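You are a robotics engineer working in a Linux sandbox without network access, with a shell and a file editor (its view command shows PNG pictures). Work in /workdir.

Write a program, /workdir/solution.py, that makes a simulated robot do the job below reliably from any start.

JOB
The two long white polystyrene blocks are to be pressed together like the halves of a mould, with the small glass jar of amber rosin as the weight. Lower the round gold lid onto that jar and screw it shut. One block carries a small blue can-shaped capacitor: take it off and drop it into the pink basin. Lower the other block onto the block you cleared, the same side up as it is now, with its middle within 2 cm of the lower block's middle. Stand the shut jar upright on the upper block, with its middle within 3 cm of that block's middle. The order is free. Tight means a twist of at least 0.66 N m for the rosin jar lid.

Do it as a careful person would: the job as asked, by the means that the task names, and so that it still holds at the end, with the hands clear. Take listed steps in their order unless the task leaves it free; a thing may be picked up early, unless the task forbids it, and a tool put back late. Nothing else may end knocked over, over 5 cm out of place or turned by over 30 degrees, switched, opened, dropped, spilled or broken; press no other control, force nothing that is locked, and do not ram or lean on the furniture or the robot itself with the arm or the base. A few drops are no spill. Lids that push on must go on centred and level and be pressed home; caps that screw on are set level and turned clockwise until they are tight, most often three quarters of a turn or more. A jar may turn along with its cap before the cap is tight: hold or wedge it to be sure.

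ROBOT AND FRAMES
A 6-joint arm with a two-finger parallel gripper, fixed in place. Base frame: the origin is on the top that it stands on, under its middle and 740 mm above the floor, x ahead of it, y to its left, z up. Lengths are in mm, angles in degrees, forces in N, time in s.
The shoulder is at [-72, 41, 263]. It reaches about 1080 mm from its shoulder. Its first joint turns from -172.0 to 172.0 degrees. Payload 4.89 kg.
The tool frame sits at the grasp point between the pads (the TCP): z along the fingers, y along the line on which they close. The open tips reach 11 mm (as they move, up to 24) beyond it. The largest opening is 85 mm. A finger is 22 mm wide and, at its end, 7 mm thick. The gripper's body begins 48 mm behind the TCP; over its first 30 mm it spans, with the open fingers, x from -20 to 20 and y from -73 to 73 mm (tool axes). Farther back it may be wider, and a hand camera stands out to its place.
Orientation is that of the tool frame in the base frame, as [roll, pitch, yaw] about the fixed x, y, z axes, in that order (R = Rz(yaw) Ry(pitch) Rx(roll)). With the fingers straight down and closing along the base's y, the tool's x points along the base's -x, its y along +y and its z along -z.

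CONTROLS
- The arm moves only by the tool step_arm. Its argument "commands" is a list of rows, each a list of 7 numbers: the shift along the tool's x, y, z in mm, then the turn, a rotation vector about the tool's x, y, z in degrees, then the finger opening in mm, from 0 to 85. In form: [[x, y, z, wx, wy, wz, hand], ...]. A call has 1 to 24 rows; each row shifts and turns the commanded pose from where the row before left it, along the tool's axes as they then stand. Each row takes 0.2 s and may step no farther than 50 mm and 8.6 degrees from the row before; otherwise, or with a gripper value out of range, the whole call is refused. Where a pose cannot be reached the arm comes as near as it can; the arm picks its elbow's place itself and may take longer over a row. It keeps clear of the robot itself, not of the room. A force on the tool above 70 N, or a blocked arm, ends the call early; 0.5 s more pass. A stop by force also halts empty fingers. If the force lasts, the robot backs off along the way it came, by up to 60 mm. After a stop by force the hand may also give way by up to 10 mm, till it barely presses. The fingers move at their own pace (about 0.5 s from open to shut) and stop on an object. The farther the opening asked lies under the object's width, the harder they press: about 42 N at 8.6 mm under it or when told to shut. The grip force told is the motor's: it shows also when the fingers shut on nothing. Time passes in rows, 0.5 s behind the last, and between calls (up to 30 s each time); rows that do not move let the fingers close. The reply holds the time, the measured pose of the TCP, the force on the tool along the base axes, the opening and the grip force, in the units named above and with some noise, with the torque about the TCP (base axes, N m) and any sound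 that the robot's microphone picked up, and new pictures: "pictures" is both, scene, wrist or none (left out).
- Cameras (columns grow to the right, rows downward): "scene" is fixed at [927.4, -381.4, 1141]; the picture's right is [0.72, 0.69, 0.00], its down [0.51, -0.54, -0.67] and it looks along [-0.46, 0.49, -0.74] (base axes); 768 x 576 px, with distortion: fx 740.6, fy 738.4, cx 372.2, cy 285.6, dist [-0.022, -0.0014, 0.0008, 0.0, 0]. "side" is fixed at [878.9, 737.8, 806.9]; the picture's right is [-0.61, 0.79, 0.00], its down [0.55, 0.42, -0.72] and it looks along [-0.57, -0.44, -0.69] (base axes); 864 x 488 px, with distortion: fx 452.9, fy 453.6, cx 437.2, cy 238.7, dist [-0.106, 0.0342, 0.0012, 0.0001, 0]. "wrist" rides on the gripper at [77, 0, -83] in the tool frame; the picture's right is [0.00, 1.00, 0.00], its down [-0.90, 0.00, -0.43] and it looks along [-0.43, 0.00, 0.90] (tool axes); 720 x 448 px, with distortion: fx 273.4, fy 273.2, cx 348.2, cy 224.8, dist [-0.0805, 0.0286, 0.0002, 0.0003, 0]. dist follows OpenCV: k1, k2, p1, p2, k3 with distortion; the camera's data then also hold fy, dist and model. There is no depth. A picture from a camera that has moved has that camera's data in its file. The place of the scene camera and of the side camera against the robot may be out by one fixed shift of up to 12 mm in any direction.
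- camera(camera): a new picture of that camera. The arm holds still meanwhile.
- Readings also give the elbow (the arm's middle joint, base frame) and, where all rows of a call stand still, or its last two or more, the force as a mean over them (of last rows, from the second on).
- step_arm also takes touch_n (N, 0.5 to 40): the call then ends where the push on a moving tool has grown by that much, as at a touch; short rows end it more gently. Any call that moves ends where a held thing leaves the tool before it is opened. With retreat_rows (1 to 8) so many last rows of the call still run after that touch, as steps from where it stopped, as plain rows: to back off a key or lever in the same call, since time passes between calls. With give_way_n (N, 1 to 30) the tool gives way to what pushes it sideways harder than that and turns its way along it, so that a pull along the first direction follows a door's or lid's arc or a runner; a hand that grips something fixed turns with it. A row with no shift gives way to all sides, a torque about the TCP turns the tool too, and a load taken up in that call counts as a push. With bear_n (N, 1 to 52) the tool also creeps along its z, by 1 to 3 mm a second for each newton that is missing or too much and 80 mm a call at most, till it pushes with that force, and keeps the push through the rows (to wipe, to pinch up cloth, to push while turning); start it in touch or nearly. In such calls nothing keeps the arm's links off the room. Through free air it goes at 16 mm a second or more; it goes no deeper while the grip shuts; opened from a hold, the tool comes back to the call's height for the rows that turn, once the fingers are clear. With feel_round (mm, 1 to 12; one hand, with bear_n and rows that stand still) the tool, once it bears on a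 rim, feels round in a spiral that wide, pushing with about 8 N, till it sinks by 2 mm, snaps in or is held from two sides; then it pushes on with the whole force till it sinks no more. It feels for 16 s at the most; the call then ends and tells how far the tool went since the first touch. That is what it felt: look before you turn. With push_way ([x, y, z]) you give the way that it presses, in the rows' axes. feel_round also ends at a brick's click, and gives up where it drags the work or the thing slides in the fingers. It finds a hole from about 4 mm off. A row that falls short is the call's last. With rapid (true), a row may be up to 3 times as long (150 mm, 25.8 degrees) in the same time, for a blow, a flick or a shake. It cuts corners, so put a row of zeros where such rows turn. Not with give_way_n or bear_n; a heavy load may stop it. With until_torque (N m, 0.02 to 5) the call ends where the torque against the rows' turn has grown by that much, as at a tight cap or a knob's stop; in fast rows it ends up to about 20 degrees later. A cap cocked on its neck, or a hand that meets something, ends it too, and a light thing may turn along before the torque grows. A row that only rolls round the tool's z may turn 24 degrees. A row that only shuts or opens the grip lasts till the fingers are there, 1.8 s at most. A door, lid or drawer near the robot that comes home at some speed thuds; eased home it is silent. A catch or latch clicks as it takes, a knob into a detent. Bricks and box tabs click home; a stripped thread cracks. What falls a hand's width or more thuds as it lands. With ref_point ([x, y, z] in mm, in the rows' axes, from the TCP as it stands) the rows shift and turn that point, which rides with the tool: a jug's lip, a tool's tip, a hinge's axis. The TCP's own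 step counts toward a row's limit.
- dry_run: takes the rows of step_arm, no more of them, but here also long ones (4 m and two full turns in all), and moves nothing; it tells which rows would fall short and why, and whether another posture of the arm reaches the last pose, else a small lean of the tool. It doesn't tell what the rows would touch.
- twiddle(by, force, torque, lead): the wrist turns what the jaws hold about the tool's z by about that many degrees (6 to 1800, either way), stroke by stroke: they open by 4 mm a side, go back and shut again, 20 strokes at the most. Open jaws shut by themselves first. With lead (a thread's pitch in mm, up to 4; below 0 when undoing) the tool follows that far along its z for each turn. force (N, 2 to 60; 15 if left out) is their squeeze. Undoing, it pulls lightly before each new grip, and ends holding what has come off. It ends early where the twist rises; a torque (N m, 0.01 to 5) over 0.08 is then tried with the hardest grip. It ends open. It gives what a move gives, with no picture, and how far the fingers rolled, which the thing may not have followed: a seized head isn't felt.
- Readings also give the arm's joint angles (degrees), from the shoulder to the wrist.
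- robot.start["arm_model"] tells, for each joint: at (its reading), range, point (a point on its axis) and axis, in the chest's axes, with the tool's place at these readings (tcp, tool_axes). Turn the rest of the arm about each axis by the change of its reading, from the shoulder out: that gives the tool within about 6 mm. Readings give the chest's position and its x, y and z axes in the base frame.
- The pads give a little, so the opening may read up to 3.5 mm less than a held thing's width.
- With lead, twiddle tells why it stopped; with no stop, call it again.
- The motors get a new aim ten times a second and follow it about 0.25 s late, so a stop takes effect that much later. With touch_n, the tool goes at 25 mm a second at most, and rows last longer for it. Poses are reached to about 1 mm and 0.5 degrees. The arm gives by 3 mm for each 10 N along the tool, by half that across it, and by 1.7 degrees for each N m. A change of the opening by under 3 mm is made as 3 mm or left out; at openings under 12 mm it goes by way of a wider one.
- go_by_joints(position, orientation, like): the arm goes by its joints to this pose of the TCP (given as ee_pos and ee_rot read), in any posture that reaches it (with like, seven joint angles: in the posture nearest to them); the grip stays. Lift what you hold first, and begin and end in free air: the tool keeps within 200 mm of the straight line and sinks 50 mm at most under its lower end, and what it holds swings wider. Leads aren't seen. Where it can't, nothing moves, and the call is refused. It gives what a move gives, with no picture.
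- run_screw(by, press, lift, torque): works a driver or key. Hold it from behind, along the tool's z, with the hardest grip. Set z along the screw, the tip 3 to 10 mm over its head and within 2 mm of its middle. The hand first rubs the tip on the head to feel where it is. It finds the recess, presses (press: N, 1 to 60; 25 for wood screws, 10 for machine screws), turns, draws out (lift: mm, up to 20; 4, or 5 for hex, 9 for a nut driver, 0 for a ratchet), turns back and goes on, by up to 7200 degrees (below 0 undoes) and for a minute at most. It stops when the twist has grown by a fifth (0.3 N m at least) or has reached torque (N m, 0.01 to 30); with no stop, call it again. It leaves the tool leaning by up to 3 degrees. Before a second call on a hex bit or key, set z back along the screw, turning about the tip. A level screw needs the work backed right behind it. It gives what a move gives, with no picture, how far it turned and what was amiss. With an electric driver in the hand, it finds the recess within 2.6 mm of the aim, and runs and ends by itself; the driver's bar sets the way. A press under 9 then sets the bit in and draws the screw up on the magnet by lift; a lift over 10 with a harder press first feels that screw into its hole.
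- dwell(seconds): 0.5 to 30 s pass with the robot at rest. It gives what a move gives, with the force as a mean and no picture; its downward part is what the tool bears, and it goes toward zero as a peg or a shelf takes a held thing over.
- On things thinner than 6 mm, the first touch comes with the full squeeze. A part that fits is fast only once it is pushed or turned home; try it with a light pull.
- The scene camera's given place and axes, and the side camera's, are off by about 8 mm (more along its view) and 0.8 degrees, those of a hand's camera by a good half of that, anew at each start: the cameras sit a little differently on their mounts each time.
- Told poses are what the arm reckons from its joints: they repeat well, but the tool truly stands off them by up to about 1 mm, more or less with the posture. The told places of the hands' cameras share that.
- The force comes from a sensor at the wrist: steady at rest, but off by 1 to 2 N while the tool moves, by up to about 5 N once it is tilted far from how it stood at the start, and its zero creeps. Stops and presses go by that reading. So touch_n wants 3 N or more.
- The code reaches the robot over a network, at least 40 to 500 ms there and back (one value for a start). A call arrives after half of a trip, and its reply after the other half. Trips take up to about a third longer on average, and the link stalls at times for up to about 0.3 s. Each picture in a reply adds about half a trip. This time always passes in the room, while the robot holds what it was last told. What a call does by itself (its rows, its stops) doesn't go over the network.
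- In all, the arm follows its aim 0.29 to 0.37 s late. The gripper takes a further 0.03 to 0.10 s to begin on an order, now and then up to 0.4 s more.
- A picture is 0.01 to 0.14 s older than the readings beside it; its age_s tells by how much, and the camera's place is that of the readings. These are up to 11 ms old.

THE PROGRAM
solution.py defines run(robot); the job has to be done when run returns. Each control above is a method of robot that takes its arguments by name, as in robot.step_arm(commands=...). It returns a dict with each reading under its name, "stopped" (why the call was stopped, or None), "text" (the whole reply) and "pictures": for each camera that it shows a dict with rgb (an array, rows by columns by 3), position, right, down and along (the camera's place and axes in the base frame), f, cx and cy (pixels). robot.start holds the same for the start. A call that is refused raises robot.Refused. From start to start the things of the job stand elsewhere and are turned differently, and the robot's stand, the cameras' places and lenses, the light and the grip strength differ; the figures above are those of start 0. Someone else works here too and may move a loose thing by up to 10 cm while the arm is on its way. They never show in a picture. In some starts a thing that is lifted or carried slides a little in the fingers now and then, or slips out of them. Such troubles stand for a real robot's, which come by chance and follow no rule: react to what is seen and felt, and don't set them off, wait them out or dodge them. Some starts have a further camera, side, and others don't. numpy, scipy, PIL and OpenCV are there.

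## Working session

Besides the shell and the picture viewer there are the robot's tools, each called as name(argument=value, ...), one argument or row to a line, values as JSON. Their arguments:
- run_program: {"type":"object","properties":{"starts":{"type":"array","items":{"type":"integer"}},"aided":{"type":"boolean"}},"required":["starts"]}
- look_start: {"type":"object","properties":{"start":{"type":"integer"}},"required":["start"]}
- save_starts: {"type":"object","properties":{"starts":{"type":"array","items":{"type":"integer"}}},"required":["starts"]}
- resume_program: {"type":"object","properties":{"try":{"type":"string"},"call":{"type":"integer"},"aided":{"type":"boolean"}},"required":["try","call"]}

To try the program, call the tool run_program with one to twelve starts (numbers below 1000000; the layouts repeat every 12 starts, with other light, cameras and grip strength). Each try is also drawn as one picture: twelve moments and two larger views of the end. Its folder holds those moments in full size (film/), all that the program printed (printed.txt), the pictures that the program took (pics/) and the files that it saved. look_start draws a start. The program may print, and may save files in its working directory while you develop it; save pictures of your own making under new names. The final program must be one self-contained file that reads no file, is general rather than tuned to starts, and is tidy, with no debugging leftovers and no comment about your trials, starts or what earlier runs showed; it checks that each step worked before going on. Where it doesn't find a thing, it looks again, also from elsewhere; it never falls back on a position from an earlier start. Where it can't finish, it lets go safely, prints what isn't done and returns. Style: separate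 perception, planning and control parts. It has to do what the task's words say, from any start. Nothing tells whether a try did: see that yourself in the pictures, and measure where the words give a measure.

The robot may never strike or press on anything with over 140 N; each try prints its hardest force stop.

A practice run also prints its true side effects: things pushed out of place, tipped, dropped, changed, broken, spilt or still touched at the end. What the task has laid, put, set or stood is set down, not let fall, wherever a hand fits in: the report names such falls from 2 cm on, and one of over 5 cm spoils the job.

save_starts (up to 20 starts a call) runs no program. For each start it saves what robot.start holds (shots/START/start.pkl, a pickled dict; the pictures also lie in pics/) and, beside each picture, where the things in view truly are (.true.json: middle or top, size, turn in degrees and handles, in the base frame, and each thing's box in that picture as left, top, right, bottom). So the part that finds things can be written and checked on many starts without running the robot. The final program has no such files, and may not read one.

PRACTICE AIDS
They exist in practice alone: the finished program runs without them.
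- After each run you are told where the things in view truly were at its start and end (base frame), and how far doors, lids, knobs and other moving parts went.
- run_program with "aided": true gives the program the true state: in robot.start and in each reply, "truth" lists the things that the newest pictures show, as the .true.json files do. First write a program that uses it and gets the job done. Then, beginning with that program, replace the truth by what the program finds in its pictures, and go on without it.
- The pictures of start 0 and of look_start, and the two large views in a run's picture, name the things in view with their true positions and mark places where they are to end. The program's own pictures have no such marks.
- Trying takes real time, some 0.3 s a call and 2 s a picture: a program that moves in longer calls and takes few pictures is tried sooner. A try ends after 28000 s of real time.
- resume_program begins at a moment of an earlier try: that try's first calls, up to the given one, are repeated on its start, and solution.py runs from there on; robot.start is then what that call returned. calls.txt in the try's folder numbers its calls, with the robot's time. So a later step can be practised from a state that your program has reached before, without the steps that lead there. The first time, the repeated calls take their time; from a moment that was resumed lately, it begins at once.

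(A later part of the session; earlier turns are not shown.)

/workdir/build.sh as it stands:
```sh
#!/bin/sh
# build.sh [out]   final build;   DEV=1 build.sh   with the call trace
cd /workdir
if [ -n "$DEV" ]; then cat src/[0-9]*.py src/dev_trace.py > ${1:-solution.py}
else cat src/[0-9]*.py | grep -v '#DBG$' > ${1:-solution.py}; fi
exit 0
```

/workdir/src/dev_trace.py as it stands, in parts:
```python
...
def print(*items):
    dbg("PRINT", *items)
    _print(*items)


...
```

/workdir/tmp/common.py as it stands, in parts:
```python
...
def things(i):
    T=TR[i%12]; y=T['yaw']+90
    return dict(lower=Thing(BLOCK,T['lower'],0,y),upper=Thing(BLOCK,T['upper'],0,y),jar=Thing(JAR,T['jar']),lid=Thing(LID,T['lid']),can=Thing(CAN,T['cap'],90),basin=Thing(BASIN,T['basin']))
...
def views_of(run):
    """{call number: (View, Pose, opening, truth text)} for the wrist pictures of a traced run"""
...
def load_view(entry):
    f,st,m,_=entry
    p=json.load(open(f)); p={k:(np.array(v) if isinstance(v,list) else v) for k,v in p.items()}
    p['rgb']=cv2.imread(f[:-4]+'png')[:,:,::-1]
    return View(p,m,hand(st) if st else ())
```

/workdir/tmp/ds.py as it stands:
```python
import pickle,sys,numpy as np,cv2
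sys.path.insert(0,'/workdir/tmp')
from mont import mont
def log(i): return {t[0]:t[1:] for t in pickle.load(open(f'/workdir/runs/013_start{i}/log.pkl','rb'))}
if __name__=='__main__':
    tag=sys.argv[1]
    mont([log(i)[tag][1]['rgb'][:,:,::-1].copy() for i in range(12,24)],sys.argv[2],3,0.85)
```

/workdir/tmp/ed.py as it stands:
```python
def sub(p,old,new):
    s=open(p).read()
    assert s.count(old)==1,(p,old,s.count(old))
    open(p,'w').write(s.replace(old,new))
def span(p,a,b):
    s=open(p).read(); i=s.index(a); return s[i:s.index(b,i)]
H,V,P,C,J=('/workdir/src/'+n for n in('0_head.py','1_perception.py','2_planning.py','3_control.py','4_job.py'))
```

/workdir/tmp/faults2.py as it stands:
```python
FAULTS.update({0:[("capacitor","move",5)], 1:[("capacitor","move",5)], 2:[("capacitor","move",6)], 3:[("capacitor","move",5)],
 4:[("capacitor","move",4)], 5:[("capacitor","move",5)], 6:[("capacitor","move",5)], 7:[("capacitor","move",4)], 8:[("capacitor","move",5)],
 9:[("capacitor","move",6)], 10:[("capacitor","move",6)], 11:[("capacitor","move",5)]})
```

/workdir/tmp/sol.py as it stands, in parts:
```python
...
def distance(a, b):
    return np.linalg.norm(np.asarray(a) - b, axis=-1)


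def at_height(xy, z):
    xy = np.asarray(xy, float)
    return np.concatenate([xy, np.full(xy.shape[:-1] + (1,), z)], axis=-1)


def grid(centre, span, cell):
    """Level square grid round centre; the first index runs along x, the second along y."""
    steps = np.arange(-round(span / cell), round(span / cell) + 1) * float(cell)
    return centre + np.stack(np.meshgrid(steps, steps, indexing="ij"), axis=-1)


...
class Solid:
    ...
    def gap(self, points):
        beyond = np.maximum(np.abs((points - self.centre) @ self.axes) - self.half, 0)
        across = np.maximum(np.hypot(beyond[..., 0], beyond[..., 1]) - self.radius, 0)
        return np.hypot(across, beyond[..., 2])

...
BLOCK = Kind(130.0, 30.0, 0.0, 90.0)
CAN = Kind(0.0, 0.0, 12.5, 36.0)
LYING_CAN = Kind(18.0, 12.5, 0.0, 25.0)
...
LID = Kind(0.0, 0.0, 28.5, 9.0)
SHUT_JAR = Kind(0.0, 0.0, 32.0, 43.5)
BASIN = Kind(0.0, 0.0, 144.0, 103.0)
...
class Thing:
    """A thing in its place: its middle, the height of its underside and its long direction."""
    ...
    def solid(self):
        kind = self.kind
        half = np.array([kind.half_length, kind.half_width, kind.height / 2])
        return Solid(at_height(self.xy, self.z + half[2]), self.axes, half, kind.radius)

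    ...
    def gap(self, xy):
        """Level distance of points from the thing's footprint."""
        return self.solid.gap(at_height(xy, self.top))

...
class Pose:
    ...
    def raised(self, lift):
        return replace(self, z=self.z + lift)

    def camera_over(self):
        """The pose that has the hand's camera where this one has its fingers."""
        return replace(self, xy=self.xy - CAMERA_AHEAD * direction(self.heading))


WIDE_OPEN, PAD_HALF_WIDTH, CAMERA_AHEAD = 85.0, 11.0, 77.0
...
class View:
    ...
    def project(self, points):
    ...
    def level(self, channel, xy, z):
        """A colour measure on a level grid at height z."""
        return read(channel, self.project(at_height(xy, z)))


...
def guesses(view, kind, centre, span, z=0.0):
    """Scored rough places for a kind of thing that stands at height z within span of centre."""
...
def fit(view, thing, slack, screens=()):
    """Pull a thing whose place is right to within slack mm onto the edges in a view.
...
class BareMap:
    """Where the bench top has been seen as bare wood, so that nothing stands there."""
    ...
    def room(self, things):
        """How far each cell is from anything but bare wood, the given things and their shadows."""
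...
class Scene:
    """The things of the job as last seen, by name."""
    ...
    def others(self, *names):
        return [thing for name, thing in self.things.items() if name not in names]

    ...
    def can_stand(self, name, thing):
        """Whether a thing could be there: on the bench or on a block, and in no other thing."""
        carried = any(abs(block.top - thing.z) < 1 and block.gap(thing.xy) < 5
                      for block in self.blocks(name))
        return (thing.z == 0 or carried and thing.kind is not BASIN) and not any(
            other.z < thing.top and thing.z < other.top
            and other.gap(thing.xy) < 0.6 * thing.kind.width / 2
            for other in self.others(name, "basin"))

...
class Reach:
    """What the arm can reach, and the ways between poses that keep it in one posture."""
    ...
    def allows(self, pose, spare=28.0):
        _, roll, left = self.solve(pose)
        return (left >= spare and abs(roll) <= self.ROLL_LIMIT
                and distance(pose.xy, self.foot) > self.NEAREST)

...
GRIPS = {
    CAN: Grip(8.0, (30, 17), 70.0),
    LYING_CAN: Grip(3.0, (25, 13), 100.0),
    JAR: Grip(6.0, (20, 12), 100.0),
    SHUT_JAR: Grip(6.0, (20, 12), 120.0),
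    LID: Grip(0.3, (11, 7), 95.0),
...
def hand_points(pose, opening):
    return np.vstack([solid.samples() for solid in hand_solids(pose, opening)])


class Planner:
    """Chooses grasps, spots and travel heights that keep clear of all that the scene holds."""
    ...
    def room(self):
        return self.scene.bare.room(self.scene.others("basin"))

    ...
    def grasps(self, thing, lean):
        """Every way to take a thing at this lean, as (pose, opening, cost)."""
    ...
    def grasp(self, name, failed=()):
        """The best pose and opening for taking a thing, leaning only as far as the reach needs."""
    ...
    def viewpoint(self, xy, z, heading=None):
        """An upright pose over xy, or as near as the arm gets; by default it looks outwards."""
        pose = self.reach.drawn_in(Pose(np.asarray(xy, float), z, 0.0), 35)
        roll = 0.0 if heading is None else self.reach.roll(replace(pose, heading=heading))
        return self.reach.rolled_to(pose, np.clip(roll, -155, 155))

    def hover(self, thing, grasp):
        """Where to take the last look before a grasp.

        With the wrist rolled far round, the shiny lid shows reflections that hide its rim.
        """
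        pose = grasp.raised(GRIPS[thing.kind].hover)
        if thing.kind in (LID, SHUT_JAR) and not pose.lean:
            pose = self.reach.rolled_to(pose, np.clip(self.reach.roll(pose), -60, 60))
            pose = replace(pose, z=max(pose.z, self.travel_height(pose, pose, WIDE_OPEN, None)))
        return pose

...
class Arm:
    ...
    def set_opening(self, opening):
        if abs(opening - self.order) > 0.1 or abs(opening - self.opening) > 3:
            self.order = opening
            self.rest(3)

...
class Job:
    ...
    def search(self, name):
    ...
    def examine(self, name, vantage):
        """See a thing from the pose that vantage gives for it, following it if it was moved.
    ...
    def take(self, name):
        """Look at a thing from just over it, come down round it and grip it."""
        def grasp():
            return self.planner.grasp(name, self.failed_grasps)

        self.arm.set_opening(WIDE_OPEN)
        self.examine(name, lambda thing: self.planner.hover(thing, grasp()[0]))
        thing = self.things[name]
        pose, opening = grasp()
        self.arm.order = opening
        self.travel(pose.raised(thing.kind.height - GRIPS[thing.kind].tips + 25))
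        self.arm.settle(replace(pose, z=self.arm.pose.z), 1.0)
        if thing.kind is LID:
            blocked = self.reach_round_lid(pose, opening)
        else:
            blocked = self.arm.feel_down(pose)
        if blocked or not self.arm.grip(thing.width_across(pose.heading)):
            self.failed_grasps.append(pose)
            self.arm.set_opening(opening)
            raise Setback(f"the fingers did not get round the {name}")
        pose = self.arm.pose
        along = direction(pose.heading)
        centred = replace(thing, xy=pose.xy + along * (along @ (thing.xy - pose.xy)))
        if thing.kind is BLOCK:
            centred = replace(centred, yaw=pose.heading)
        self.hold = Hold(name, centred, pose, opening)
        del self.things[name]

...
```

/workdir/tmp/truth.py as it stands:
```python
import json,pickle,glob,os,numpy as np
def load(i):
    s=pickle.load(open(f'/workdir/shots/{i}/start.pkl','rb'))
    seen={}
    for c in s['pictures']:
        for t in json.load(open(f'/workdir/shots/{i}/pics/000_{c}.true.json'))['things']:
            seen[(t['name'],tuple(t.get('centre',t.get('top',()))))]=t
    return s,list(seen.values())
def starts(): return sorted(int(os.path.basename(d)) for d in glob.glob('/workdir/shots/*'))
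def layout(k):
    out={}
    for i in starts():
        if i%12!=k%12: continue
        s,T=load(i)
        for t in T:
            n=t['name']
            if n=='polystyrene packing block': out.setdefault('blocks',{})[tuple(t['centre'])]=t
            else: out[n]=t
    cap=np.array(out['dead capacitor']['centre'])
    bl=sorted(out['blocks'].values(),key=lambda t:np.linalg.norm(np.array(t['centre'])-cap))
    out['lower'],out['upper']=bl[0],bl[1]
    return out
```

View /workdir/tmp/m.png

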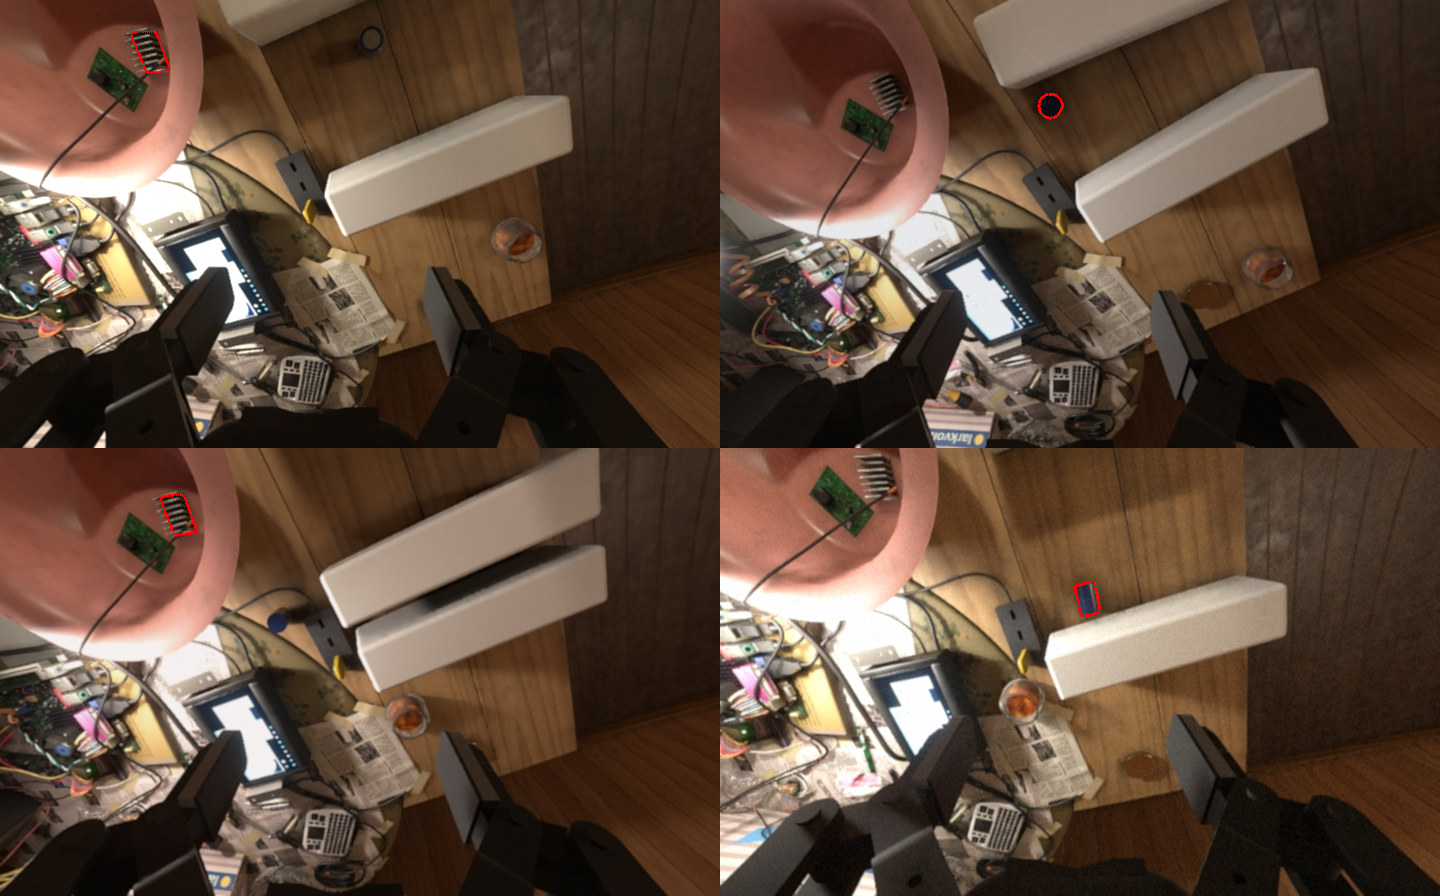

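```bash
cd /workdir/tmp; cat > e3.py <<'E'
from common import *
tru=[];fal=[]
def blue(v,t):
    cells=grid(t.xy,16,2.0)
    w=np.nan_to_num(v.level(v.warmth,cells,t.z+t.kind.height*0.7),nan=1)
    return np.percentile(w,12)
for run in sorted(glob.glob('/workdir/runs/04[23]_*')):
    run=run.split('/')[-1]
    V=views_of(run)
    ks=[int(l.split()[0]) for l in open(f'/workdir/runs/{run}/trace.txt') if ': wrist' in l and ('clear_block>take' in l or 'survey>examine' in l)][:4]
    for k in ks:
        if k not in V: continue
        T=V[k][3]; g=re.search(r'dead capa (\[.*?\]) y(\S+) t(\d+)',T)
        if not g or not V[k][1]: continue
        v=load_view(V[k]); c=np.array(eval(g[1]))
        hit=[]
        for kind in (CAN,LYING_CAN):
            for z in ({0.,90.} if c[2]>90 else {0.}):
                seen=[]
                for sc,r in guesses(v,kind,np.array(V[k][1]['ee_pos'][:2]),400,z):
                    if sc>0.55:
                        s=fit(v,r,10)
                        if s.sure and not any(distance(s.thing.xy,q)<10 for q in seen):
                            seen.append(s.thing.xy)
                            same=distance(v.project(at_height(s.thing.xy,z+15)),v.project(c))<15
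                            (tru if same else fal).append((round(float(blue(v,s.thing)),2),run[-3:],k,kind is CAN,z,round(sc,2),round(s.support,2)))
print(len(tru),sorted(tru)[-8:]); print(np.percentile([t[0] for t in tru],[0,50,90]))
print(len(fal),sorted(fal)[:25])
E
python e3.py; python -c "
import pickle;s=pickle.load(open('/workdir/shots/0/start.pkl','rb'));print(s['arm_model']['range'])"
```

```text
103 [(-0.01, '177', 4, True, 90.0, 1.0, np.float64(0.86)), (-0.0, '156', 4, True, 90.0, 1.0, np.float64(0.81)), (0.0, '157', 6, True, 90.0, 1.0, np.float64(0.84)), (0.01, '157', 6, True, 90.0, 1.0, np.float64(0.83)), (0.01, '166', 13, True, 90.0, 1.0, np.float64(0.83)), (0.02, '166', 13, True, 90.0, 1.0, np.float64(0.83)), (0.02, '174', 9, True, 90.0, 1.0, np.float64(0.84)), (0.29, '174', 40, True, 0.0, 1.0, np.float64(0.7))]
[-0.8 -0.2 -0.0]
67 [(-0.73, '170', 38, False, 0.0, 1.0, np.float64(0.66)), (-0.73, '170', 38, False, 0.0, 1.0, np.float64(0.72)), (-0.59, '162', 6, False, 90.0, 1.0, np.float64(0.67)), (-0.57, '166', 44, False, 0.0, 0.99, np.float64(0.73)), (-0.56, '166', 44, False, 0.0, 0.99, np.float64(0.73)), (-0.53, '170', 6, False, 90.0, 1.0, np.float64(0.77)), (-0.52, '170', 6, False, 0.0, 0.99, np.float64(0.66)), (-0.5, '159', 39, False, 0.0, 0.95, np.float64(0.73)), (-0.48, '172', 4, False, 90.0, 1.0, np.float64(0.7)), (-0.48, '172', 35, False, 90.0, 1.0, np.float64(0.73)), (-0.46, '164', 23, False, 0.0, 0.92, np.float64(0.75)), (-0.44, '156', 4, False, 90.0, 1.0, np.float64(0.75)), (-0.44, '156', 35, False, 90.0, 1.0, np.float64(0.7)), (-0.44, '174', 9, False, 0.0, 0.94, np.float64(0.66)), (-0.44, '174', 9, False, 90.0, 1.0, np.float64(0.66)), (-0.44, '177', 35, False, 0.0, 1.0, np.float64(0.71)), (-0.43, '176', 6, False, 90.0, 1.0, np.float64(0.73)), (-0.42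, '168', 21, False, 90.0, 1.0, np.float64(0.66)), (-0.41, '160', 4, False, 90.0, 1.0, np.float64(0.7)), (-0.39, '157', 6, False, 90.0, 1.0, np.float64(0.73)), (-0.39, '166', 13, False, 90.0, 1.0, np.float64(0.69)), (-0.38, '157', 6, False, 90.0, 1.0, np.float64(0.67)), (-0.36, '158', 42, False, 90.0, 1.0, np.float64(0.75)), (-0.34, '159', 6, False, 90.0, 1.0, np.float64(0.67)), (-0.25, '162', 6, False, 0.0, 0.95, np.float64(0.69))]
[[-170.0, 170.0], [-95.0, 112.0], [0.0, 0.0], [2.0, 164.0], [-66.0, 273.0], [-170.0, 170.0], [-175.0, 175.0]]
```

```bash
cd /workdir/tmp; cat > e4.py <<'E'
from common import *
st=pickle.load(open('/workdir/shots/1/start.pkl','rb'))
R=Reach(st)
def test(things):
    S=Scene(); S.things.update(things); S.bare=BareMap(things['l'].xy); S.bare.bare[:]=True
    P=Planner(S,R)
    try: print(P.grasp('c'))
    except Setback as e: print(e)
    t=things['c']
    for lean in (0,-10,-20,-30,-40,-45,20,30):
        best=[]
        for pose,o,c in P.grasps(t,lean):
            pts=hand_points(pose,o)
            best.append((round(min(x.solid.gap(pts).min() for x in S.others('c')),1),R.allows(pose),round(pose.heading),o))
        print(lean,sorted(best)[-2:])
A=np.array
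test(dict(l=Thing(BLOCK,A([0,677.]),0,3),u=Thing(BLOCK,A([0,410.]),0,0),c=Thing(LYING_CAN,A([67.3,620.3]),0,88)))
test(dict(l=Thing(BLOCK,A([570,0.]),0,90),u=Thing(BLOCK,A([570,0.]),90,90),b=Thing(BASIN,A([310,-295.])),c=Thing(CAN,A([444.2,-101.3]),0,0)))
E
python e4.py
```

```text
(Pose(xy=array([ +67.3, +620.3]), z=np.float64(28.376299662081788), heading=np.int64(268), lean=-10), np.float64(50.0))
0 [(np.float64(3.9), np.True_, 268, np.float64(38.0)), (np.float64(3.9), np.True_, 268, np.float64(50.0))]
-10 [(np.float64(12.5), np.True_, 268, np.float64(38.0)), (np.float64(12.5), np.True_, 268, np.float64(50.0))]
-20 [(np.float64(9.8), np.True_, 268, np.float64(38.0)), (np.float64(9.8), np.True_, 268, np.float64(50.0))]
-30 [(np.float64(7.0), np.True_, 268, np.float64(38.0)), (np.float64(7.3), np.True_, 268, np.float64(50.0))]
-40 [(np.float64(4.9), np.True_, 268, np.float64(38.0)), (np.float64(5.5), np.True_, 268, np.float64(50.0))]
-45 [(np.float64(4.1), np.True_, 268, np.float64(38.0)), (np.float64(4.8), np.True_, 268, np.float64(50.0))]
20 [(np.float64(9.8), False, 88, np.float64(38.0)), (np.float64(9.8), False, 88, np.float64(50.0))]
30 [(np.float64(7.0), False, 88, np.float64(38.0)), (np.float64(7.3), False, 88, np.float64(50.0))]
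(Pose(xy=array([+444.2, -101.3]), z=np.float64(31.82817320027197), heading=np.int64(90), lean=0), np.float64(55.0))
0 [(np.float64(22.8), np.True_, 90, np.float64(42.0)), (np.float64(22.8), np.True_, 90, np.float64(55.0))]
-10 [(np.float64(22.8), np.True_, 90, np.float64(42.0)), (np.float64(22.8), np.True_, 90, np.float64(55.0))]
-20 [(np.float64(27.1), np.True_, 120, np.float64(42.0)), (np.float64(27.1), np.True_, 120, np.float64(55.0))]
-30 [(np.float64(32.5), np.True_, 120, np.float64(42.0)), (np.float64(32.5), np.True_, 120, np.float64(55.0))]
-40 [(np.float64(38.0), np.True_, 120, np.float64(42.0)), (np.float64(38.0), np.True_, 120, np.float64(55.0))]
-45 [(np.float64(40.7), np.True_, 120, np.float64(42.0)), (np.float64(40.7), np.True_, 120, np.float64(55.0))]
20 [(np.float64(27.1), np.True_, 300, np.float64(42.0)), (np.float64(27.1), np.True_, 300, np.float64(55.0))]
30 [(np.float64(32.5), np.True_, 300, np.float64(42.0)), (np.float64(32.5), np.True_, 300, np.float64(55.0))]/workdir/tmp/sol.py:517: RuntimeWarning: overflow encountered in multiply
  return self.CELL * cv2.distanceTransform(free, cv2.DIST_L2, 5)
```

```bash
cd /workdir/tmp; cat > e.py <<'E'
from ed import *
sub(V,'''            and other.gap(thing.xy) < 0.6 * thing.kind.width / 2
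            for other in self.others(name, "basin"))''','''            and other.gap(thing.xy) < 0.6 * thing.kind.width / 2
            for other in self.others(name))''')
sub(P,span(P,"    def hover(self","        if thing.kind in (LID, SHUT_JAR) and not pose.lean"),'''    def hover(self, name, failed):
        """Where to take the last look before a grasp; higher up, if there seems to be no room.

        With the wrist rolled far round, the shiny lid shows reflections that hide its rim.
        """
        thing = self.scene.things[name]
        try:
            pose = self.grasp(name, failed)[0].raised(GRIPS[thing.kind].hover)
        except Setback:
            return self.viewpoint(thing.xy, 280.0).camera_over()
''')
sub(J,span(J,"        def grasp():","        self.arm.order = opening"),'''        self.arm.set_opening(WIDE_OPEN)
        self.examine(name, lambda _: self.planner.hover(name, self.failed_grasps))
        thing = self.things[name]
        pose, opening = self.planner.grasp(name, self.failed_grasps)
''')
E
python e.py; cd ..; grep -n "camera_over" src/[0-9]*.py | cut -c1-170
```

```text
src/0_head.py:183:    def camera_over(self):
src/2_planning.py:231:            return self.viewpoint(thing.xy, 280.0).camera_over()
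src/4_job.py:321:                Pose(jar.xy, 125.0, 0.0), -100.0).camera_over())
src/4_job.py:422:        self.examine(UPPER, lambda block: on_top(block).raised(60).camera_over())
src/4_job.py:427:            jar.xy, jar.top + 120, self.arm.pose.heading).camera_over())
```

```bash
cd /workdir; sed -i 's/return self.viewpoint(thing.xy, 280.0).camera_over()/return self.viewpoint(thing.xy, 280.0)/' src/2_planning.py; DEV=1 ./build.sh; cat tmp/faults2.py >> solution.py; python -c "import solution"
```

```text
(no output)
```

run_program(
  starts=[157,166,174,177],
  aided=true,
)

```text
start 157: the program ran to its end; ended at 335 s after 192 calls; force stops 0; side effects: none; picture: runs/044_start157/film.png
truly, at the start (base frame, mm): rosin jar middle [197.0, 737.0, 21.0], turned 1.0 degrees; dead capacitor middle [0.0, 670.0, 108.0], turned -90.0 degrees; scrap basin middle [295.0, 410.0, 52.0], turned -90.0 degrees; polystyrene packing block middle [0.0, 410.0, 45.0], turned -90.0 degrees; polystyrene packing block middle [0.0, 670.0, 45.0], turned -90.0 degrees
truly, at the end (base frame, mm): rosin jar middle [-1.0, 672.0, 200.0], turned -46.0 degrees; dead capacitor middle [57.0, 621.0, 12.0], turned -176.0 degrees; scrap basin middle [295.0, 410.0, 52.0], turned -90.0 degrees; polystyrene packing block middle [0.0, 671.0, 135.0], turned -91.0 degrees; polystyrene packing block middle [0.0, 670.0, 45.0], turned -90.0 degrees; rosin jar lid middle [-1.0, 672.0, 219.0], turned -132.0 degrees; memory stick middle [165.0, 668.0, 35.0], turned -90.0 degrees; usb hub middle [165.0, 640.0, 9.0], turned -90.0 degrees
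truly, parts that move: up arrow key slides from 0 (shut) to 1 (open) mm: -0 at the start, -0 to -0 on the way, -0 at the end; slash key slides from 0 (shut) to 1 (open) mm: -0 at the start, -0 to -0 on the way, -0 at the end; close bracket key slides from 0 (shut) to 1 (open) mm: -0 at the start, -0 to -0 on the way, -0 at the end; enter key slides from 0 (shut) to 1 (open) mm: -0 at the start, -0 to -0 on the way, -0 at the end; equals key slides from 0 (shut) to 1 (open) mm: -0 at the start, -0 to -0 on the way, -0 at the end; lamp switch slides from 0 (shut) to 12 (open) mm: 12 at the start, 12 to 12 on the way, 12 at the end; forward arrow key slides from 0 (shut) to 1 (open) mm: -0 at the start, -0 to -0 on the way, -0 at the end; quote key slides from 0 (shut) to 1 (open) mm: -0 at the start, -0 to -0 on the way, -0 at the end
clear_block: a move was cut short (the held thing left the tool (INJECTED))
clear_block: there is no room to grip the capacitor
clear_block: there is no room to grip the capacitor
clear_block: there is no room to grip the capacitor
clear_block: there is no room to grip the capacitor
clear_block: there is no room to grip the capacitor
shut_jar: the fingers did not get round the jar
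stack_blocks: a move was cut short (stopped in row 2: the held thing left the tool; the commanded pose is now the measured one)
clear_block: there is no room to grip the capacitor
clear_block: there is no room to grip the capacitor
clear_block: there is no room to grip the capacitor
clear_block: there is no room to grip the capacitor
clear_block: there is no room to grip the capacitor
clear_block: there is no room to grip the capacitor
Not done: dropping the capacitor into the basin.

start 166: the program ran to its end; ended at 295 s after 145 calls; force stops 0; side effects: none; picture: runs/044_start166/film.png
truly, at the start (base frame, mm): rosin jar middle [113.0, 644.0, 21.0], turned 175.0 degrees; dead capacitor middle [0.0, 520.0, 108.0], turned -90.0 degrees; scrap basin middle [295.0, 260.0, 52.0], turned -90.0 degrees; polystyrene packing block middle [2.0, 435.0, 45.0], turned -90.0 degrees; polystyrene packing block middle [0.0, 520.0, 45.0], turned -90.0 degrees; memory stick middle [165.0, 518.0, 35.0], turned -90.0 degrees; usb hub middle [165.0, 490.0, 9.0], turned -90.0 degrees; black wire offcut middle [355.0, 339.0, 63.0]; hub cable middle [316.0, 386.0, 7.0]; old heat sink middle [259.0, 275.0, 13.0], turned -105.0 degrees; screen cable middle [362.0, 416.0, 7.0]; touch screen middle [341.0, 567.0, 25.0], turned -94.0 degrees; touch screen cable middle [379.0, 412.0, 11.0]; scrap circuit board middle [317.0, 282.0, 9.0], turned -65.0 degrees
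truly, at the end (base frame, mm): rosin jar middle [0.0, 519.0, 200.0], turned -13.0 degrees; dead capacitor middle [285.0, 227.0, 16.0], turned 48.0 degrees; scrap basin middle [295.0, 260.0, 52.0], turned -90.0 degrees; polystyrene packing block middle [0.0, 520.0, 135.0], turned -91.0 degrees; polystyrene packing block middle [0.0, 521.0, 45.0], turned -90.0 degrees; rosin jar lid middle [0.0, 519.0, 219.0], turned 87.0 degrees; memory stick middle [165.0, 518.0, 35.0], turned -90.0 degrees; usb hub middle [165.0, 490.0, 9.0], turned -90.0 degrees
truly, parts that move: battery charger switch slides from 0 (shut) to 12 (open) mm: 0 at the start, 0 to 0 on the way, 0 at the end; lamp switch slides from 0 (shut) to 12 (open) mm: 12 at the start, 12 to 12 on the way, 12 at the end; up arrow key slides from 0 (shut) to 1 (open) mm: -0 at the start, -0 to -0 on the way, -0 at the end; slash key slides from 0 (shut) to 1 (open) mm: -0 at the start, -0 to -0 on the way, -0 at the end; enter key slides from 0 (shut) to 1 (open) mm: -0 at the start, -0 to -0 on the way, -0 at the end; forward arrow key slides from 0 (shut) to 1 (open) mm: -0 at the start, -0 to -0 on the way, -0 at the end; quote key slides from 0 (shut) to 1 (open) mm: -0 at the start, -0 to -0 on the way, -0 at the end; close bracket key slides from 0 (shut) to 1 (open) mm: -0 at the start, -0 to -0 on the way, -0 at the end
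clear_block: a move was cut short (the held thing left the tool (INJECTED))
The job is done.

start 174: the program ran to its end; ended at 381 s after 209 calls; force stops 0; side effects: stubby driver was pushed out of place; picture: runs/044_start174/film.png
truly, at the start (base frame, mm): rosin jar middle [459.0, 583.0, 21.0], turned -142.0 degrees; dead capacitor middle [403.0, 403.0, 108.0], turned -135.0 degrees; scrap basin middle [428.0, 11.0, 52.0], turned -135.0 degrees; polystyrene packing block middle [271.0, 255.0, 45.0], turned -135.0 degrees; polystyrene packing block middle [403.0, 403.0, 45.0], turned -135.0 degrees; memory stick middle [518.0, 285.0, 35.0], turned -135.0 degrees; black wire offcut middle [526.0, 24.0, 63.0]; usb hub middle [499.0, 265.0, 9.0], turned -135.0 degrees; hub cable middle [532.0, 85.0, 7.0]; screen cable middle [585.0, 74.0, 7.0]; touch screen middle [677.0, 195.0, 25.0], turned -139.0 degrees; touch screen cable middle [594.0, 59.0, 11.0]; old heat sink middle [413.0, 47.0, 13.0], turned -150.0 degrees; scrap circuit board middle [459.0, 11.0, 9.0], turned -110.0 degrees; sound jack plug middle [641.0, -60.0, 40.0], turned -147.0 degrees; touch screen usb plug middle [672.0, -29.0, 34.0], turned -147.0 degrees
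truly, at the end (base frame, mm): rosin jar middle [403.0, 406.0, 200.0], turned 152.0 degrees; dead capacitor middle [306.0, 298.0, 13.0], turned 74.0 degrees; scrap basin middle [428.0, 11.0, 52.0], turned -135.0 degrees; polystyrene packing block middle [404.0, 406.0, 135.0], turned -135.0 degrees; polystyrene packing block middle [404.0, 403.0, 45.0], turned -135.0 degrees; rosin jar lid middle [403.0, 406.0, 219.0], turned 176.0 degrees; memory stick middle [518.0, 285.0, 35.0], turned -135.0 degrees; usb hub middle [499.0, 265.0, 9.0], turned -135.0 degrees
truly, parts that move: up arrow key slides from 0 (shut) to 1 (open) mm: -0 at the start, -0 to -0 on the way, -0 at the end; slash key slides from 0 (shut) to 1 (open) mm: -0 at the start, -0 to -0 on the way, -0 at the end; close bracket key slides from 0 (shut) to 1 (open) mm: -0 at the start, -0 to -0 on the way, -0 at the end; enter key slides from 0 (shut) to 1 (open) mm: -0 at the start, -0 to -0 on the way, -0 at the end; equals key slides from 0 (shut) to 1 (open) mm: -0 at the start, -0 to -0 on the way, -0 at the end; lamp switch slides from 0 (shut) to 12 (open) mm: 12 at the start, 12 to 12 on the way, 12 at the end; forward arrow key slides from 0 (shut) to 1 (open) mm: -0 at the start, -0 to -0 on the way, -0 at the end; quote key slides from 0 (shut) to 1 (open) mm: -0 at the start, -0 to -0 on the way, -0 at the end
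clear_block: a move was cut short (the held thing left the tool (INJECTED))
clear_block: there is no room to grip the capacitor
clear_block: there is no room to grip the capacitor
clear_block: there is no room to grip the capacitor
clear_block: there is no room to grip the capacitor
clear_block: there is no room to grip the capacitor
clear_block: the fingers did not get round the capacitor
clear_block: the fingers did not get round the capacitor
clear_block: the fingers did not get round the capacitor
clear_block: the fingers did not get round the capacitor
The job is done.

start 177: the program ran to its end; ended at 506 s after 241 calls; force stops 0; side effects: none; picture: runs/044_start177/film.png
truly, at the start (base frame, mm): rosin jar middle [813.0, 58.0, 21.0], turned 81.0 degrees; dead capacitor middle [570.0, 0.0, 108.0], turned 180.0 degrees; scrap basin middle [310.0, -295.0, 52.0], turned 180.0 degrees; polystyrene packing block middle [424.0, 7.0, 45.0], turned -180.0 degrees; polystyrene packing block middle [570.0, 0.0, 45.0], turned -180.0 degrees; black wire offcut middle [389.0, -355.0, 63.0]; old heat sink middle [325.0, -259.0, 13.0], turned 165.0 degrees; hub cable middle [436.0, -316.0, 7.0]; scrap circuit board middle [332.0, -317.0, 9.0], turned -155.0 degrees; memory stick middle [568.0, -165.0, 35.0], turned 180.0 degrees; screen cable middle [466.0, -362.0, 7.0]; touch screen cable middle [462.0, -379.0, 11.0]; usb hub middle [540.0, -165.0, 9.0], turned 180.0 degrees; sound jack plug middle [410.0, -496.0, 40.0], turned 168.0 degrees; screen power plug middle [399.0, -496.0, 28.0], turned 168.0 degrees; keyboard receiver plug middle [431.0, -502.0, 36.0], turned 168.0 degrees
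truly, at the end (base frame, mm): rosin jar middle [571.0, 2.0, 200.0], turned 177.0 degrees; dead capacitor middle [452.0, -91.0, 18.0], turned 42.0 degrees; scrap basin middle [310.0, -295.0, 52.0], turned 180.0 degrees; polystyrene packing block middle [571.0, 1.0, 135.0], turned 180.0 degrees; polystyrene packing block middle [570.0, 0.0, 45.0], turned 180.0 degrees; rosin jar lid middle [571.0, 2.0, 219.0], turned -47.0 degrees; memory stick middle [568.0, -165.0, 35.0], turned 180.0 degrees; usb hub middle [540.0, -165.0, 9.0], turned 180.0 degrees
truly, parts that move: enter key slides from 0 (shut) to 1 (open) mm: -0 at the start, -0 to -0 on the way, -0 at the end; up arrow key slides from 0 (shut) to 1 (open) mm: -0 at the start, -0 to -0 on the way, -0 at the end; slash key slides from 0 (shut) to 1 (open) mm: -0 at the start, -0 to -0 on the way, -0 at the end; close bracket key slides from 0 (shut) to 1 (open) mm: -0 at the start, -0 to -0 on the way, -0 at the end; equals key slides from 0 (shut) to 1 (open) mm: -0 at the start, -0 to -0 on the way, -0 at the end; forward arrow key slides from 0 (shut) to 1 (open) mm: -0 at the start, -0 to -0 on the way, -0 at the end; lamp switch slides from 0 (shut) to 12 (open) mm: 12 at the start, 12 to 12 on the way, 12 at the end; screen bright button slides from 0 (shut) to 1 (open) mm: -0 at the start, -0 to -0 on the way, -0 at the end
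clear_block: a move was cut short (the held thing left the tool (INJECTED))
clear_block: the fingers did not get round the capacitor
clear_block: the fingers did not get round the capacitor
clear_block: the fingers did not get round the capacitor
clear_block: the fingers did not get round the capacitor
clear_block: the fingers did not get round the capacitor
clear_block: the capacitor could not be seen clearly
clear_block: the fingers did not get round the capacitor
clear_block: the capacitor could not be seen clearly
clear_block: there is no room to grip the capacitor
clear_block: there is no room to grip the capacitor
clear_block: there is no room to grip the capacitor
Not done: dropping the capacitor into the basin.
```

```bash
cd /workdir/tmp; for s in 174 177; do grep -n "PRINT\|clear_block>take.*wrist\|clear_block>take>grip\|clear_block>take>feel" ../runs/044_start$s/trace.txt | sed -E 's/rosin jar \[[^;]*;//; s/scrap bas.*//; s/cpu ?[0-9.]+ //' | cut -c1-170 | head -32; echo; done; grep -n -B3 -A6 "held thing left the tool;" ../runs/044_start157/trace.txt | sed -E 's/rosin jar \[[^;]*;//; s/dead capa.*scrap bas[^;]*;//'| cut -c1-250
```

```text
31: 30 clear_block>take>examine>view: wrist  dead capa [403.0, 403.0, 108.0] y-135.0 t0; 
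33: 32 clear_block>take>feel_down: t=51.0 n=15 {'touch_n': 4.0} p=[403.2, 404.4, 121.4] r=[-179.8, -0.1, -150.1] F=[0.5, -0.2, -0.6] Tz=0.0 o=55.2/0.1 
34: 33 clear_block>take>grip>set_opening>rest: t=52.8 n=3  p=[403.2, 404.3, 121.5] r=[-179.8, -0.1, -150.1] F=[0.3, 0.1, -0.4] Tz=0.02 o=24.9/28.7 
37:#   PRINT clear_block: a move was cut short (the held thing left the tool (INJECTED))
43: 40 clear_block>take>examine>search>view: wrist  dead capa [296.0, 275.0, 13.0] y-102.0 t90; 
45: 42 clear_block>take>examine>search>view: wrist  dead capa [296.0, 275.0, 13.0] y-102.0 t90; 
47: 44 clear_block>take>examine>view: wrist  dead capa [296.0, 275.0, 13.0] y-102.0 t90; 
49: 46 clear_block>take>examine>view: wrist  dead capa [296.0, 275.0, 13.0] y-102.0 t90; 
50:#   PRINT clear_block: there is no room to grip the capacitor
54: 50 clear_block>take>examine>view: wrist  dead capa [296.0, 275.0, 13.0] y-102.0 t90; 
55:#   PRINT clear_block: there is no room to grip the capacitor
59: 54 clear_block>take>examine>view: wrist  dead capa [296.0, 275.0, 13.0] y-102.0 t90; 
60:#   PRINT clear_block: there is no room to grip the capacitor
64: 58 clear_block>take>examine>view: wrist  dead capa [296.0, 275.0, 13.0] y-102.0 t90; 
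65:#   PRINT clear_block: there is no room to grip the capacitor
69: 62 clear_block>take>examine>view: wrist  dead capa [296.0, 275.0, 13.0] y-102.0 t90; 
70:#   PRINT clear_block: there is no room to grip the capacitor
134:117 clear_block>take>examine>view: wrist  dead capa [306.0, 298.0, 13.0] y74.0 t90; 
136:119 clear_block>take>examine>search>view: wrist  dead capa [306.0, 298.0, 13.0] y74.0 t90; 
138:121 clear_block>take>examine>view: wrist  dead capa [306.0, 298.0, 13.0] y74.0 t90; 
140:123 clear_block>take>examine>search>view: wrist  dead capa [306.0, 298.0, 13.0] y74.0 t90; 
142:125 clear_block>take>examine>view: wrist  dead capa [306.0, 298.0, 13.0] y74.0 t90; 
144:127 clear_block>take>feel_down: t=223.0 n=14 {'touch_n': 4.0} p=[687.3, 249.3, 60.9] r=[179.9, 0.3, -138.4] F=[0.3, 0.9, 1.5] Tz=0.01 o=49.9/0.1 stopped in row 5: the
145:#   PRINT clear_block: the fingers did not get round the capacitor
150:132 clear_block>take>examine>view: wrist  dead capa [306.0, 298.0, 13.0] y74.0 t90; 
152:134 clear_block>take>examine>view: wrist  dead capa [306.0, 298.0, 13.0] y74.0 t90; 
154:136 clear_block>take>examine>view: wrist  dead capa [306.0, 298.0, 13.0] y74.0 t90; 
156:138 clear_block>take>examine>view: wrist  dead capa [306.0, 298.0, 13.0] y74.0 t90; 
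158:140 clear_block>take>feel_down: t=247.8 n=14 {'touch_n': 4.0} p=[656.5, 134.5, 60.7] r=[180.0, -0.1, 41.6] F=[1.0, -0.2, 1.1] Tz=0.03 o=49.9/0.4 stopped in row 5: the
159:#   PRINT clear_block: the fingers did not get round the capacitor
164:145 clear_block>take>examine>view: wrist  dead capa [306.0, 298.0, 13.0] y74.0 t90; 
166:147 clear_block>take>feel_down: t=260.5 n=14 {'touch_n': 4.0} p=[669.1, 143.5, 61.0] r=[-179.9, 0.2, -140.0] F=[0.7, 0.1, 1.3] Tz=0.02 o=49.9/0.2 stopped in row 5: th

26: 25 clear_block>take>examine>view: wrist  dead capa [570.0, 0.0, 108.0] y180.0 t0; 
28: 27 clear_block>take>feel_down: t=53.1 n=15 {'touch_n': 4.0} p=[571.4, 0.7, 122.0] r=[-179.7, -0.1, 165.2] F=[-0.4, 0.6, 1.3] Tz=0.01 o=55.2/0.1 
29: 28 clear_block>take>grip>set_opening>rest: t=55.1 n=3  p=[571.5, 0.7, 122.2] r=[-179.7, -0.1, 165.2] F=[-0.4, 0.3, 1.2] Tz=0.0 o=24.8/34.9 
32:#   PRINT clear_block: a move was cut short (the held thing left the tool (INJECTED))
38: 35 clear_block>take>examine>search>view: wrist  dead capa [452.0, -91.0, 18.0] y42.0 t180; 
40: 37 clear_block>take>examine>view: wrist  dead capa [452.0, -91.0, 18.0] y42.0 t180; 
42: 39 clear_block>take>examine>view: wrist  dead capa [452.0, -91.0, 18.0] y42.0 t180; 
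44: 41 clear_block>take>examine>view: wrist  dead capa [452.0, -91.0, 18.0] y42.0 t180; 
46: 43 clear_block>take>feel_down: t=85.7 n=14 {'touch_n': 4.0} p=[541.6, -369.5, 60.6] r=[-180.0, 0.0, -3.8] F=[-0.3, -0.5, 2.2] Tz=0.02 o=50.0/0.0 stopped in row 5: the
47:#   PRINT clear_block: the fingers did not get round the capacitor
52: 48 clear_block>take>examine>view: wrist  dead capa [452.0, -91.0, 18.0] y42.0 t180; 
54: 50 clear_block>take>feel_down: t=100.5 n=14 {'touch_n': 4.0} p=[576.8, -371.6, 60.4] r=[-180.0, 0.1, 175.0] F=[-0.2, 0.0, 1.7] Tz=-0.01 o=50.5/0.2 stopped in row 5: t
55:#   PRINT clear_block: the fingers did not get round the capacitor
60: 55 clear_block>take>examine>view: wrist  dead capa [452.0, -91.0, 18.0] y42.0 t180; 
62: 57 clear_block>take>examine>search>view: wrist  dead capa [452.0, -91.0, 18.0] y42.0 t180; 
64: 59 clear_block>take>examine>view: wrist  dead capa [452.0, -91.0, 18.0] y42.0 t180; 
66: 61 clear_block>take>examine>view: wrist  dead capa [452.0, -91.0, 18.0] y42.0 t180; 
68: 63 clear_block>take>examine>search>view: wrist  dead capa [452.0, -91.0, 18.0] y42.0 t180; 
70: 65 clear_block>take>examine>view: wrist  dead capa [452.0, -91.0, 18.0] y42.0 t180; 
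72: 67 clear_block>take>examine>search>view: wrist  dead capa [452.0, -91.0, 18.0] y42.0 t180; 
74: 69 clear_block>take>examine>view: wrist  dead capa [452.0, -91.0, 18.0] y42.0 t180; 
76: 71 clear_block>take>feel_down: t=142.8 n=14 {'touch_n': 4.0} p=[826.0, -586.3, 40.3] r=[-179.5, 25.1, 103.7] F=[-1.3, 0.9, 2.0] Tz=0.04 o=61.2/0.4 stopped in row 10: 
77:#   PRINT clear_block: the fingers did not get round the capacitor
82: 76 clear_block>take>examine>view: wrist  dead capa [452.0, -91.0, 18.0] y42.0 t180; 
84: 78 clear_block>take>examine>search>view: wrist  dead capa [452.0, -91.0, 18.0] y42.0 t180; 
86: 80 clear_block>take>examine>view: wrist  dead capa [452.0, -91.0, 18.0] y42.0 t180; 
88: 82 clear_block>take>feel_down: t=167.5 n=14 {'touch_n': 4.0} p=[826.0, -586.9, 39.4] r=[-179.9, 25.1, 107.7] F=[-1.4, 0.9, 1.5] Tz=0.05 o=61.2/0.4 stopped in row 10: 
89:#   PRINT clear_block: the fingers did not get round the capacitor
94: 87 clear_block>take>examine>view: wrist  dead capa [452.0, -91.0, 18.0] y42.0 t180; 
96: 89 clear_block>take>examine>search>view: wrist  dead capa [452.0, -91.0, 18.0] y42.0 t180; 
98: 91 clear_block>take>examine>view: wrist  dead capa [452.0, -91.0, 18.0] y42.0 t180; 
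100: 93 clear_block>take>feel_down: t=192.1 n=14 {'touch_n': 4.0} p=[829.0, -585.6, 39.4] r=[180.0, 25.0, 106.2] F=[-1.1, 0.6, 1.4] Tz=0.02 o=61.2/0.5 stopped in row 11: 

137-#   top -0.4
138-124 cpu 0.0 tighten>twist_lid>press_and_twist: t=213.3 n=7 {'until_torque': 0.72, 'rapid': True} p=[80.2, 809.1, 64.4] r=[179.9, 0.3, -133.8] F=[0.6, -2.3, 66.3] Tz=0.69 o=40.4/20.8 
139-#   twist 36.7 0.72 66.3 0.69 40.4 
140:125 cpu 0.0 tighten>twist_lid>press_and_twist: t=214.5 n=3  p=[79.7, 805.2, 78.9] r=[179.9, 0.2, -135.2] F=[0.2, 0.0, -0.5] Tz=0.0 o=31.6/0.1 stopped in row 3: the held thing left the tool; th
141-126 cpu 0.0 tighten>twist_lid>make_room_for_jar>examine>travel>move: t=217.3 n=10  p=[79.4, 805.0, 145.0] r=[-179.9, 0.2, -70.7] F=[0.0, -0.3, 0.0] Tz=0.0 o=85.2/0.2 
142-127 cpu 0.0 tighten>twist_lid>make_room_for_jar>examine>view: wrist   polystyre [0.0, 410.0, 45.0] y-90.0 t0; polystyre [0.0, 670.0, 45.0] y-90.0 t0; rosin jar [78.0, 807.0, 39.0] y-130.0 t0
143-128 cpu 0.1 tighten>twist_lid>move: t=218.9 n=3  p=[76.6, 807.8, 74.5] r=[179.9, -0.3, -70.8] F=[0.4, -0.6, 0.3] Tz=0.02 o=47.2/0.0 
144-129 cpu 0.0 tighten>twist_lid>feel_down: t=220.9 n=8 {'touch_n': 4.0} p=[77.4, 807.9, 64.4] r=[-179.9, 0.2, -70.8] F=[0.1, -0.6, 1.2] Tz=0.03 o=47.2/0.1 stopped in row 7: the force on the tool changed by
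145-#   top -0.5
146-130 cpu 0.0 tighten>twist_lid>press_and_twist: t=223.8 n=7 {'until_torque': 0.72, 'rapid': True} p=[78.2, 811.4, 65.7] r=[180.0, 0.2, -133.5] F=[-1.1, -2.3, 7.3] Tz=0.01 o=37.2/2.8 stopped in row 7: the torque grew by the amount as
147-#   twist 37.4 0.72 7.3 0.01 37.2 row 7: the torque grew by the
148:131 cpu 0.0 tighten>twist_lid>press_and_twist: t=224.9 n=3  p=[78.7, 811.9, 66.4] r=[-180.0, 0.2, -133.2] F=[-0.3, -0.7, 2.1] Tz=0.0 o=32.8/0.0 stopped in row 2: the held thing left the tool; th
149:132 cpu 0.0 stack_blocks>examine_stack>examine>travel>move: t=226.0 n=10  p=[78.6, 811.7, 146.4] r=[-180.0, 0.2, -133.2] F=[0.2, -0.6, -0.3] Tz=0.01 o=32.0/0.1 stopped in row 2: the held thing left the tool; th
150:#   PRINT stack_blocks: a move was cut short (stopped in row 2: the held thing left the tool; the commanded pose is now the measured one)
151-133 cpu 0.0 free_hand>move: t=227.5 n=4  p=[78.4, 811.7, 270.5] r=[-180.0, 0.2, -133.2] F=[-0.2, -0.5, -0.3] Tz=0.01 o=32.0/0.0 
152-134 cpu 0.1 stack_blocks>examine_stack>examine>travel>move: t=229.9 n=7  p=[-1.4, 554.7, 354.4] r=[179.8, 0.0, -90.3] F=[0.5, 0.4, -0.1] Tz=0.02 o=32.0/0.1 
153-135 cpu 0.0 stack_blocks>examine_stack>examine>view: wrist   polystyre [0.0, 410.0, 45.0] y-90.0 t0; polystyre [0.0, 670.0, 45.0] y-90.0 t0; rosin jar [77.0, 812.0, 39.0] y168.0 t0
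154-136 cpu 0.1 stack_blocks>take>set_opening>rest: t=231.9 n=3  p=[-1.4, 555.1, 354.2] r=[179.9, 0.1, -90.4] F=[0.2, -0.2, 0.1] Tz=0.0 o=85.2/0.1 
155-137 cpu 0.1 stack_blocks>take>examine>travel>move: t=235.1 n=12  p=[-0.4, 412.2, 250.3] r=[179.8, -0.1, -179.5] F=[0.1, 0.0, 0.3] Tz=0.02 o=85.2/0.1 
156-138 cpu 0.0 stack_blocks>take>examine>view: wrist   polystyre [0.0, 410.0, 45.0] y-90.0 t0; polystyre [0.0, 670.0, 45.0] y-90.0 t0
```

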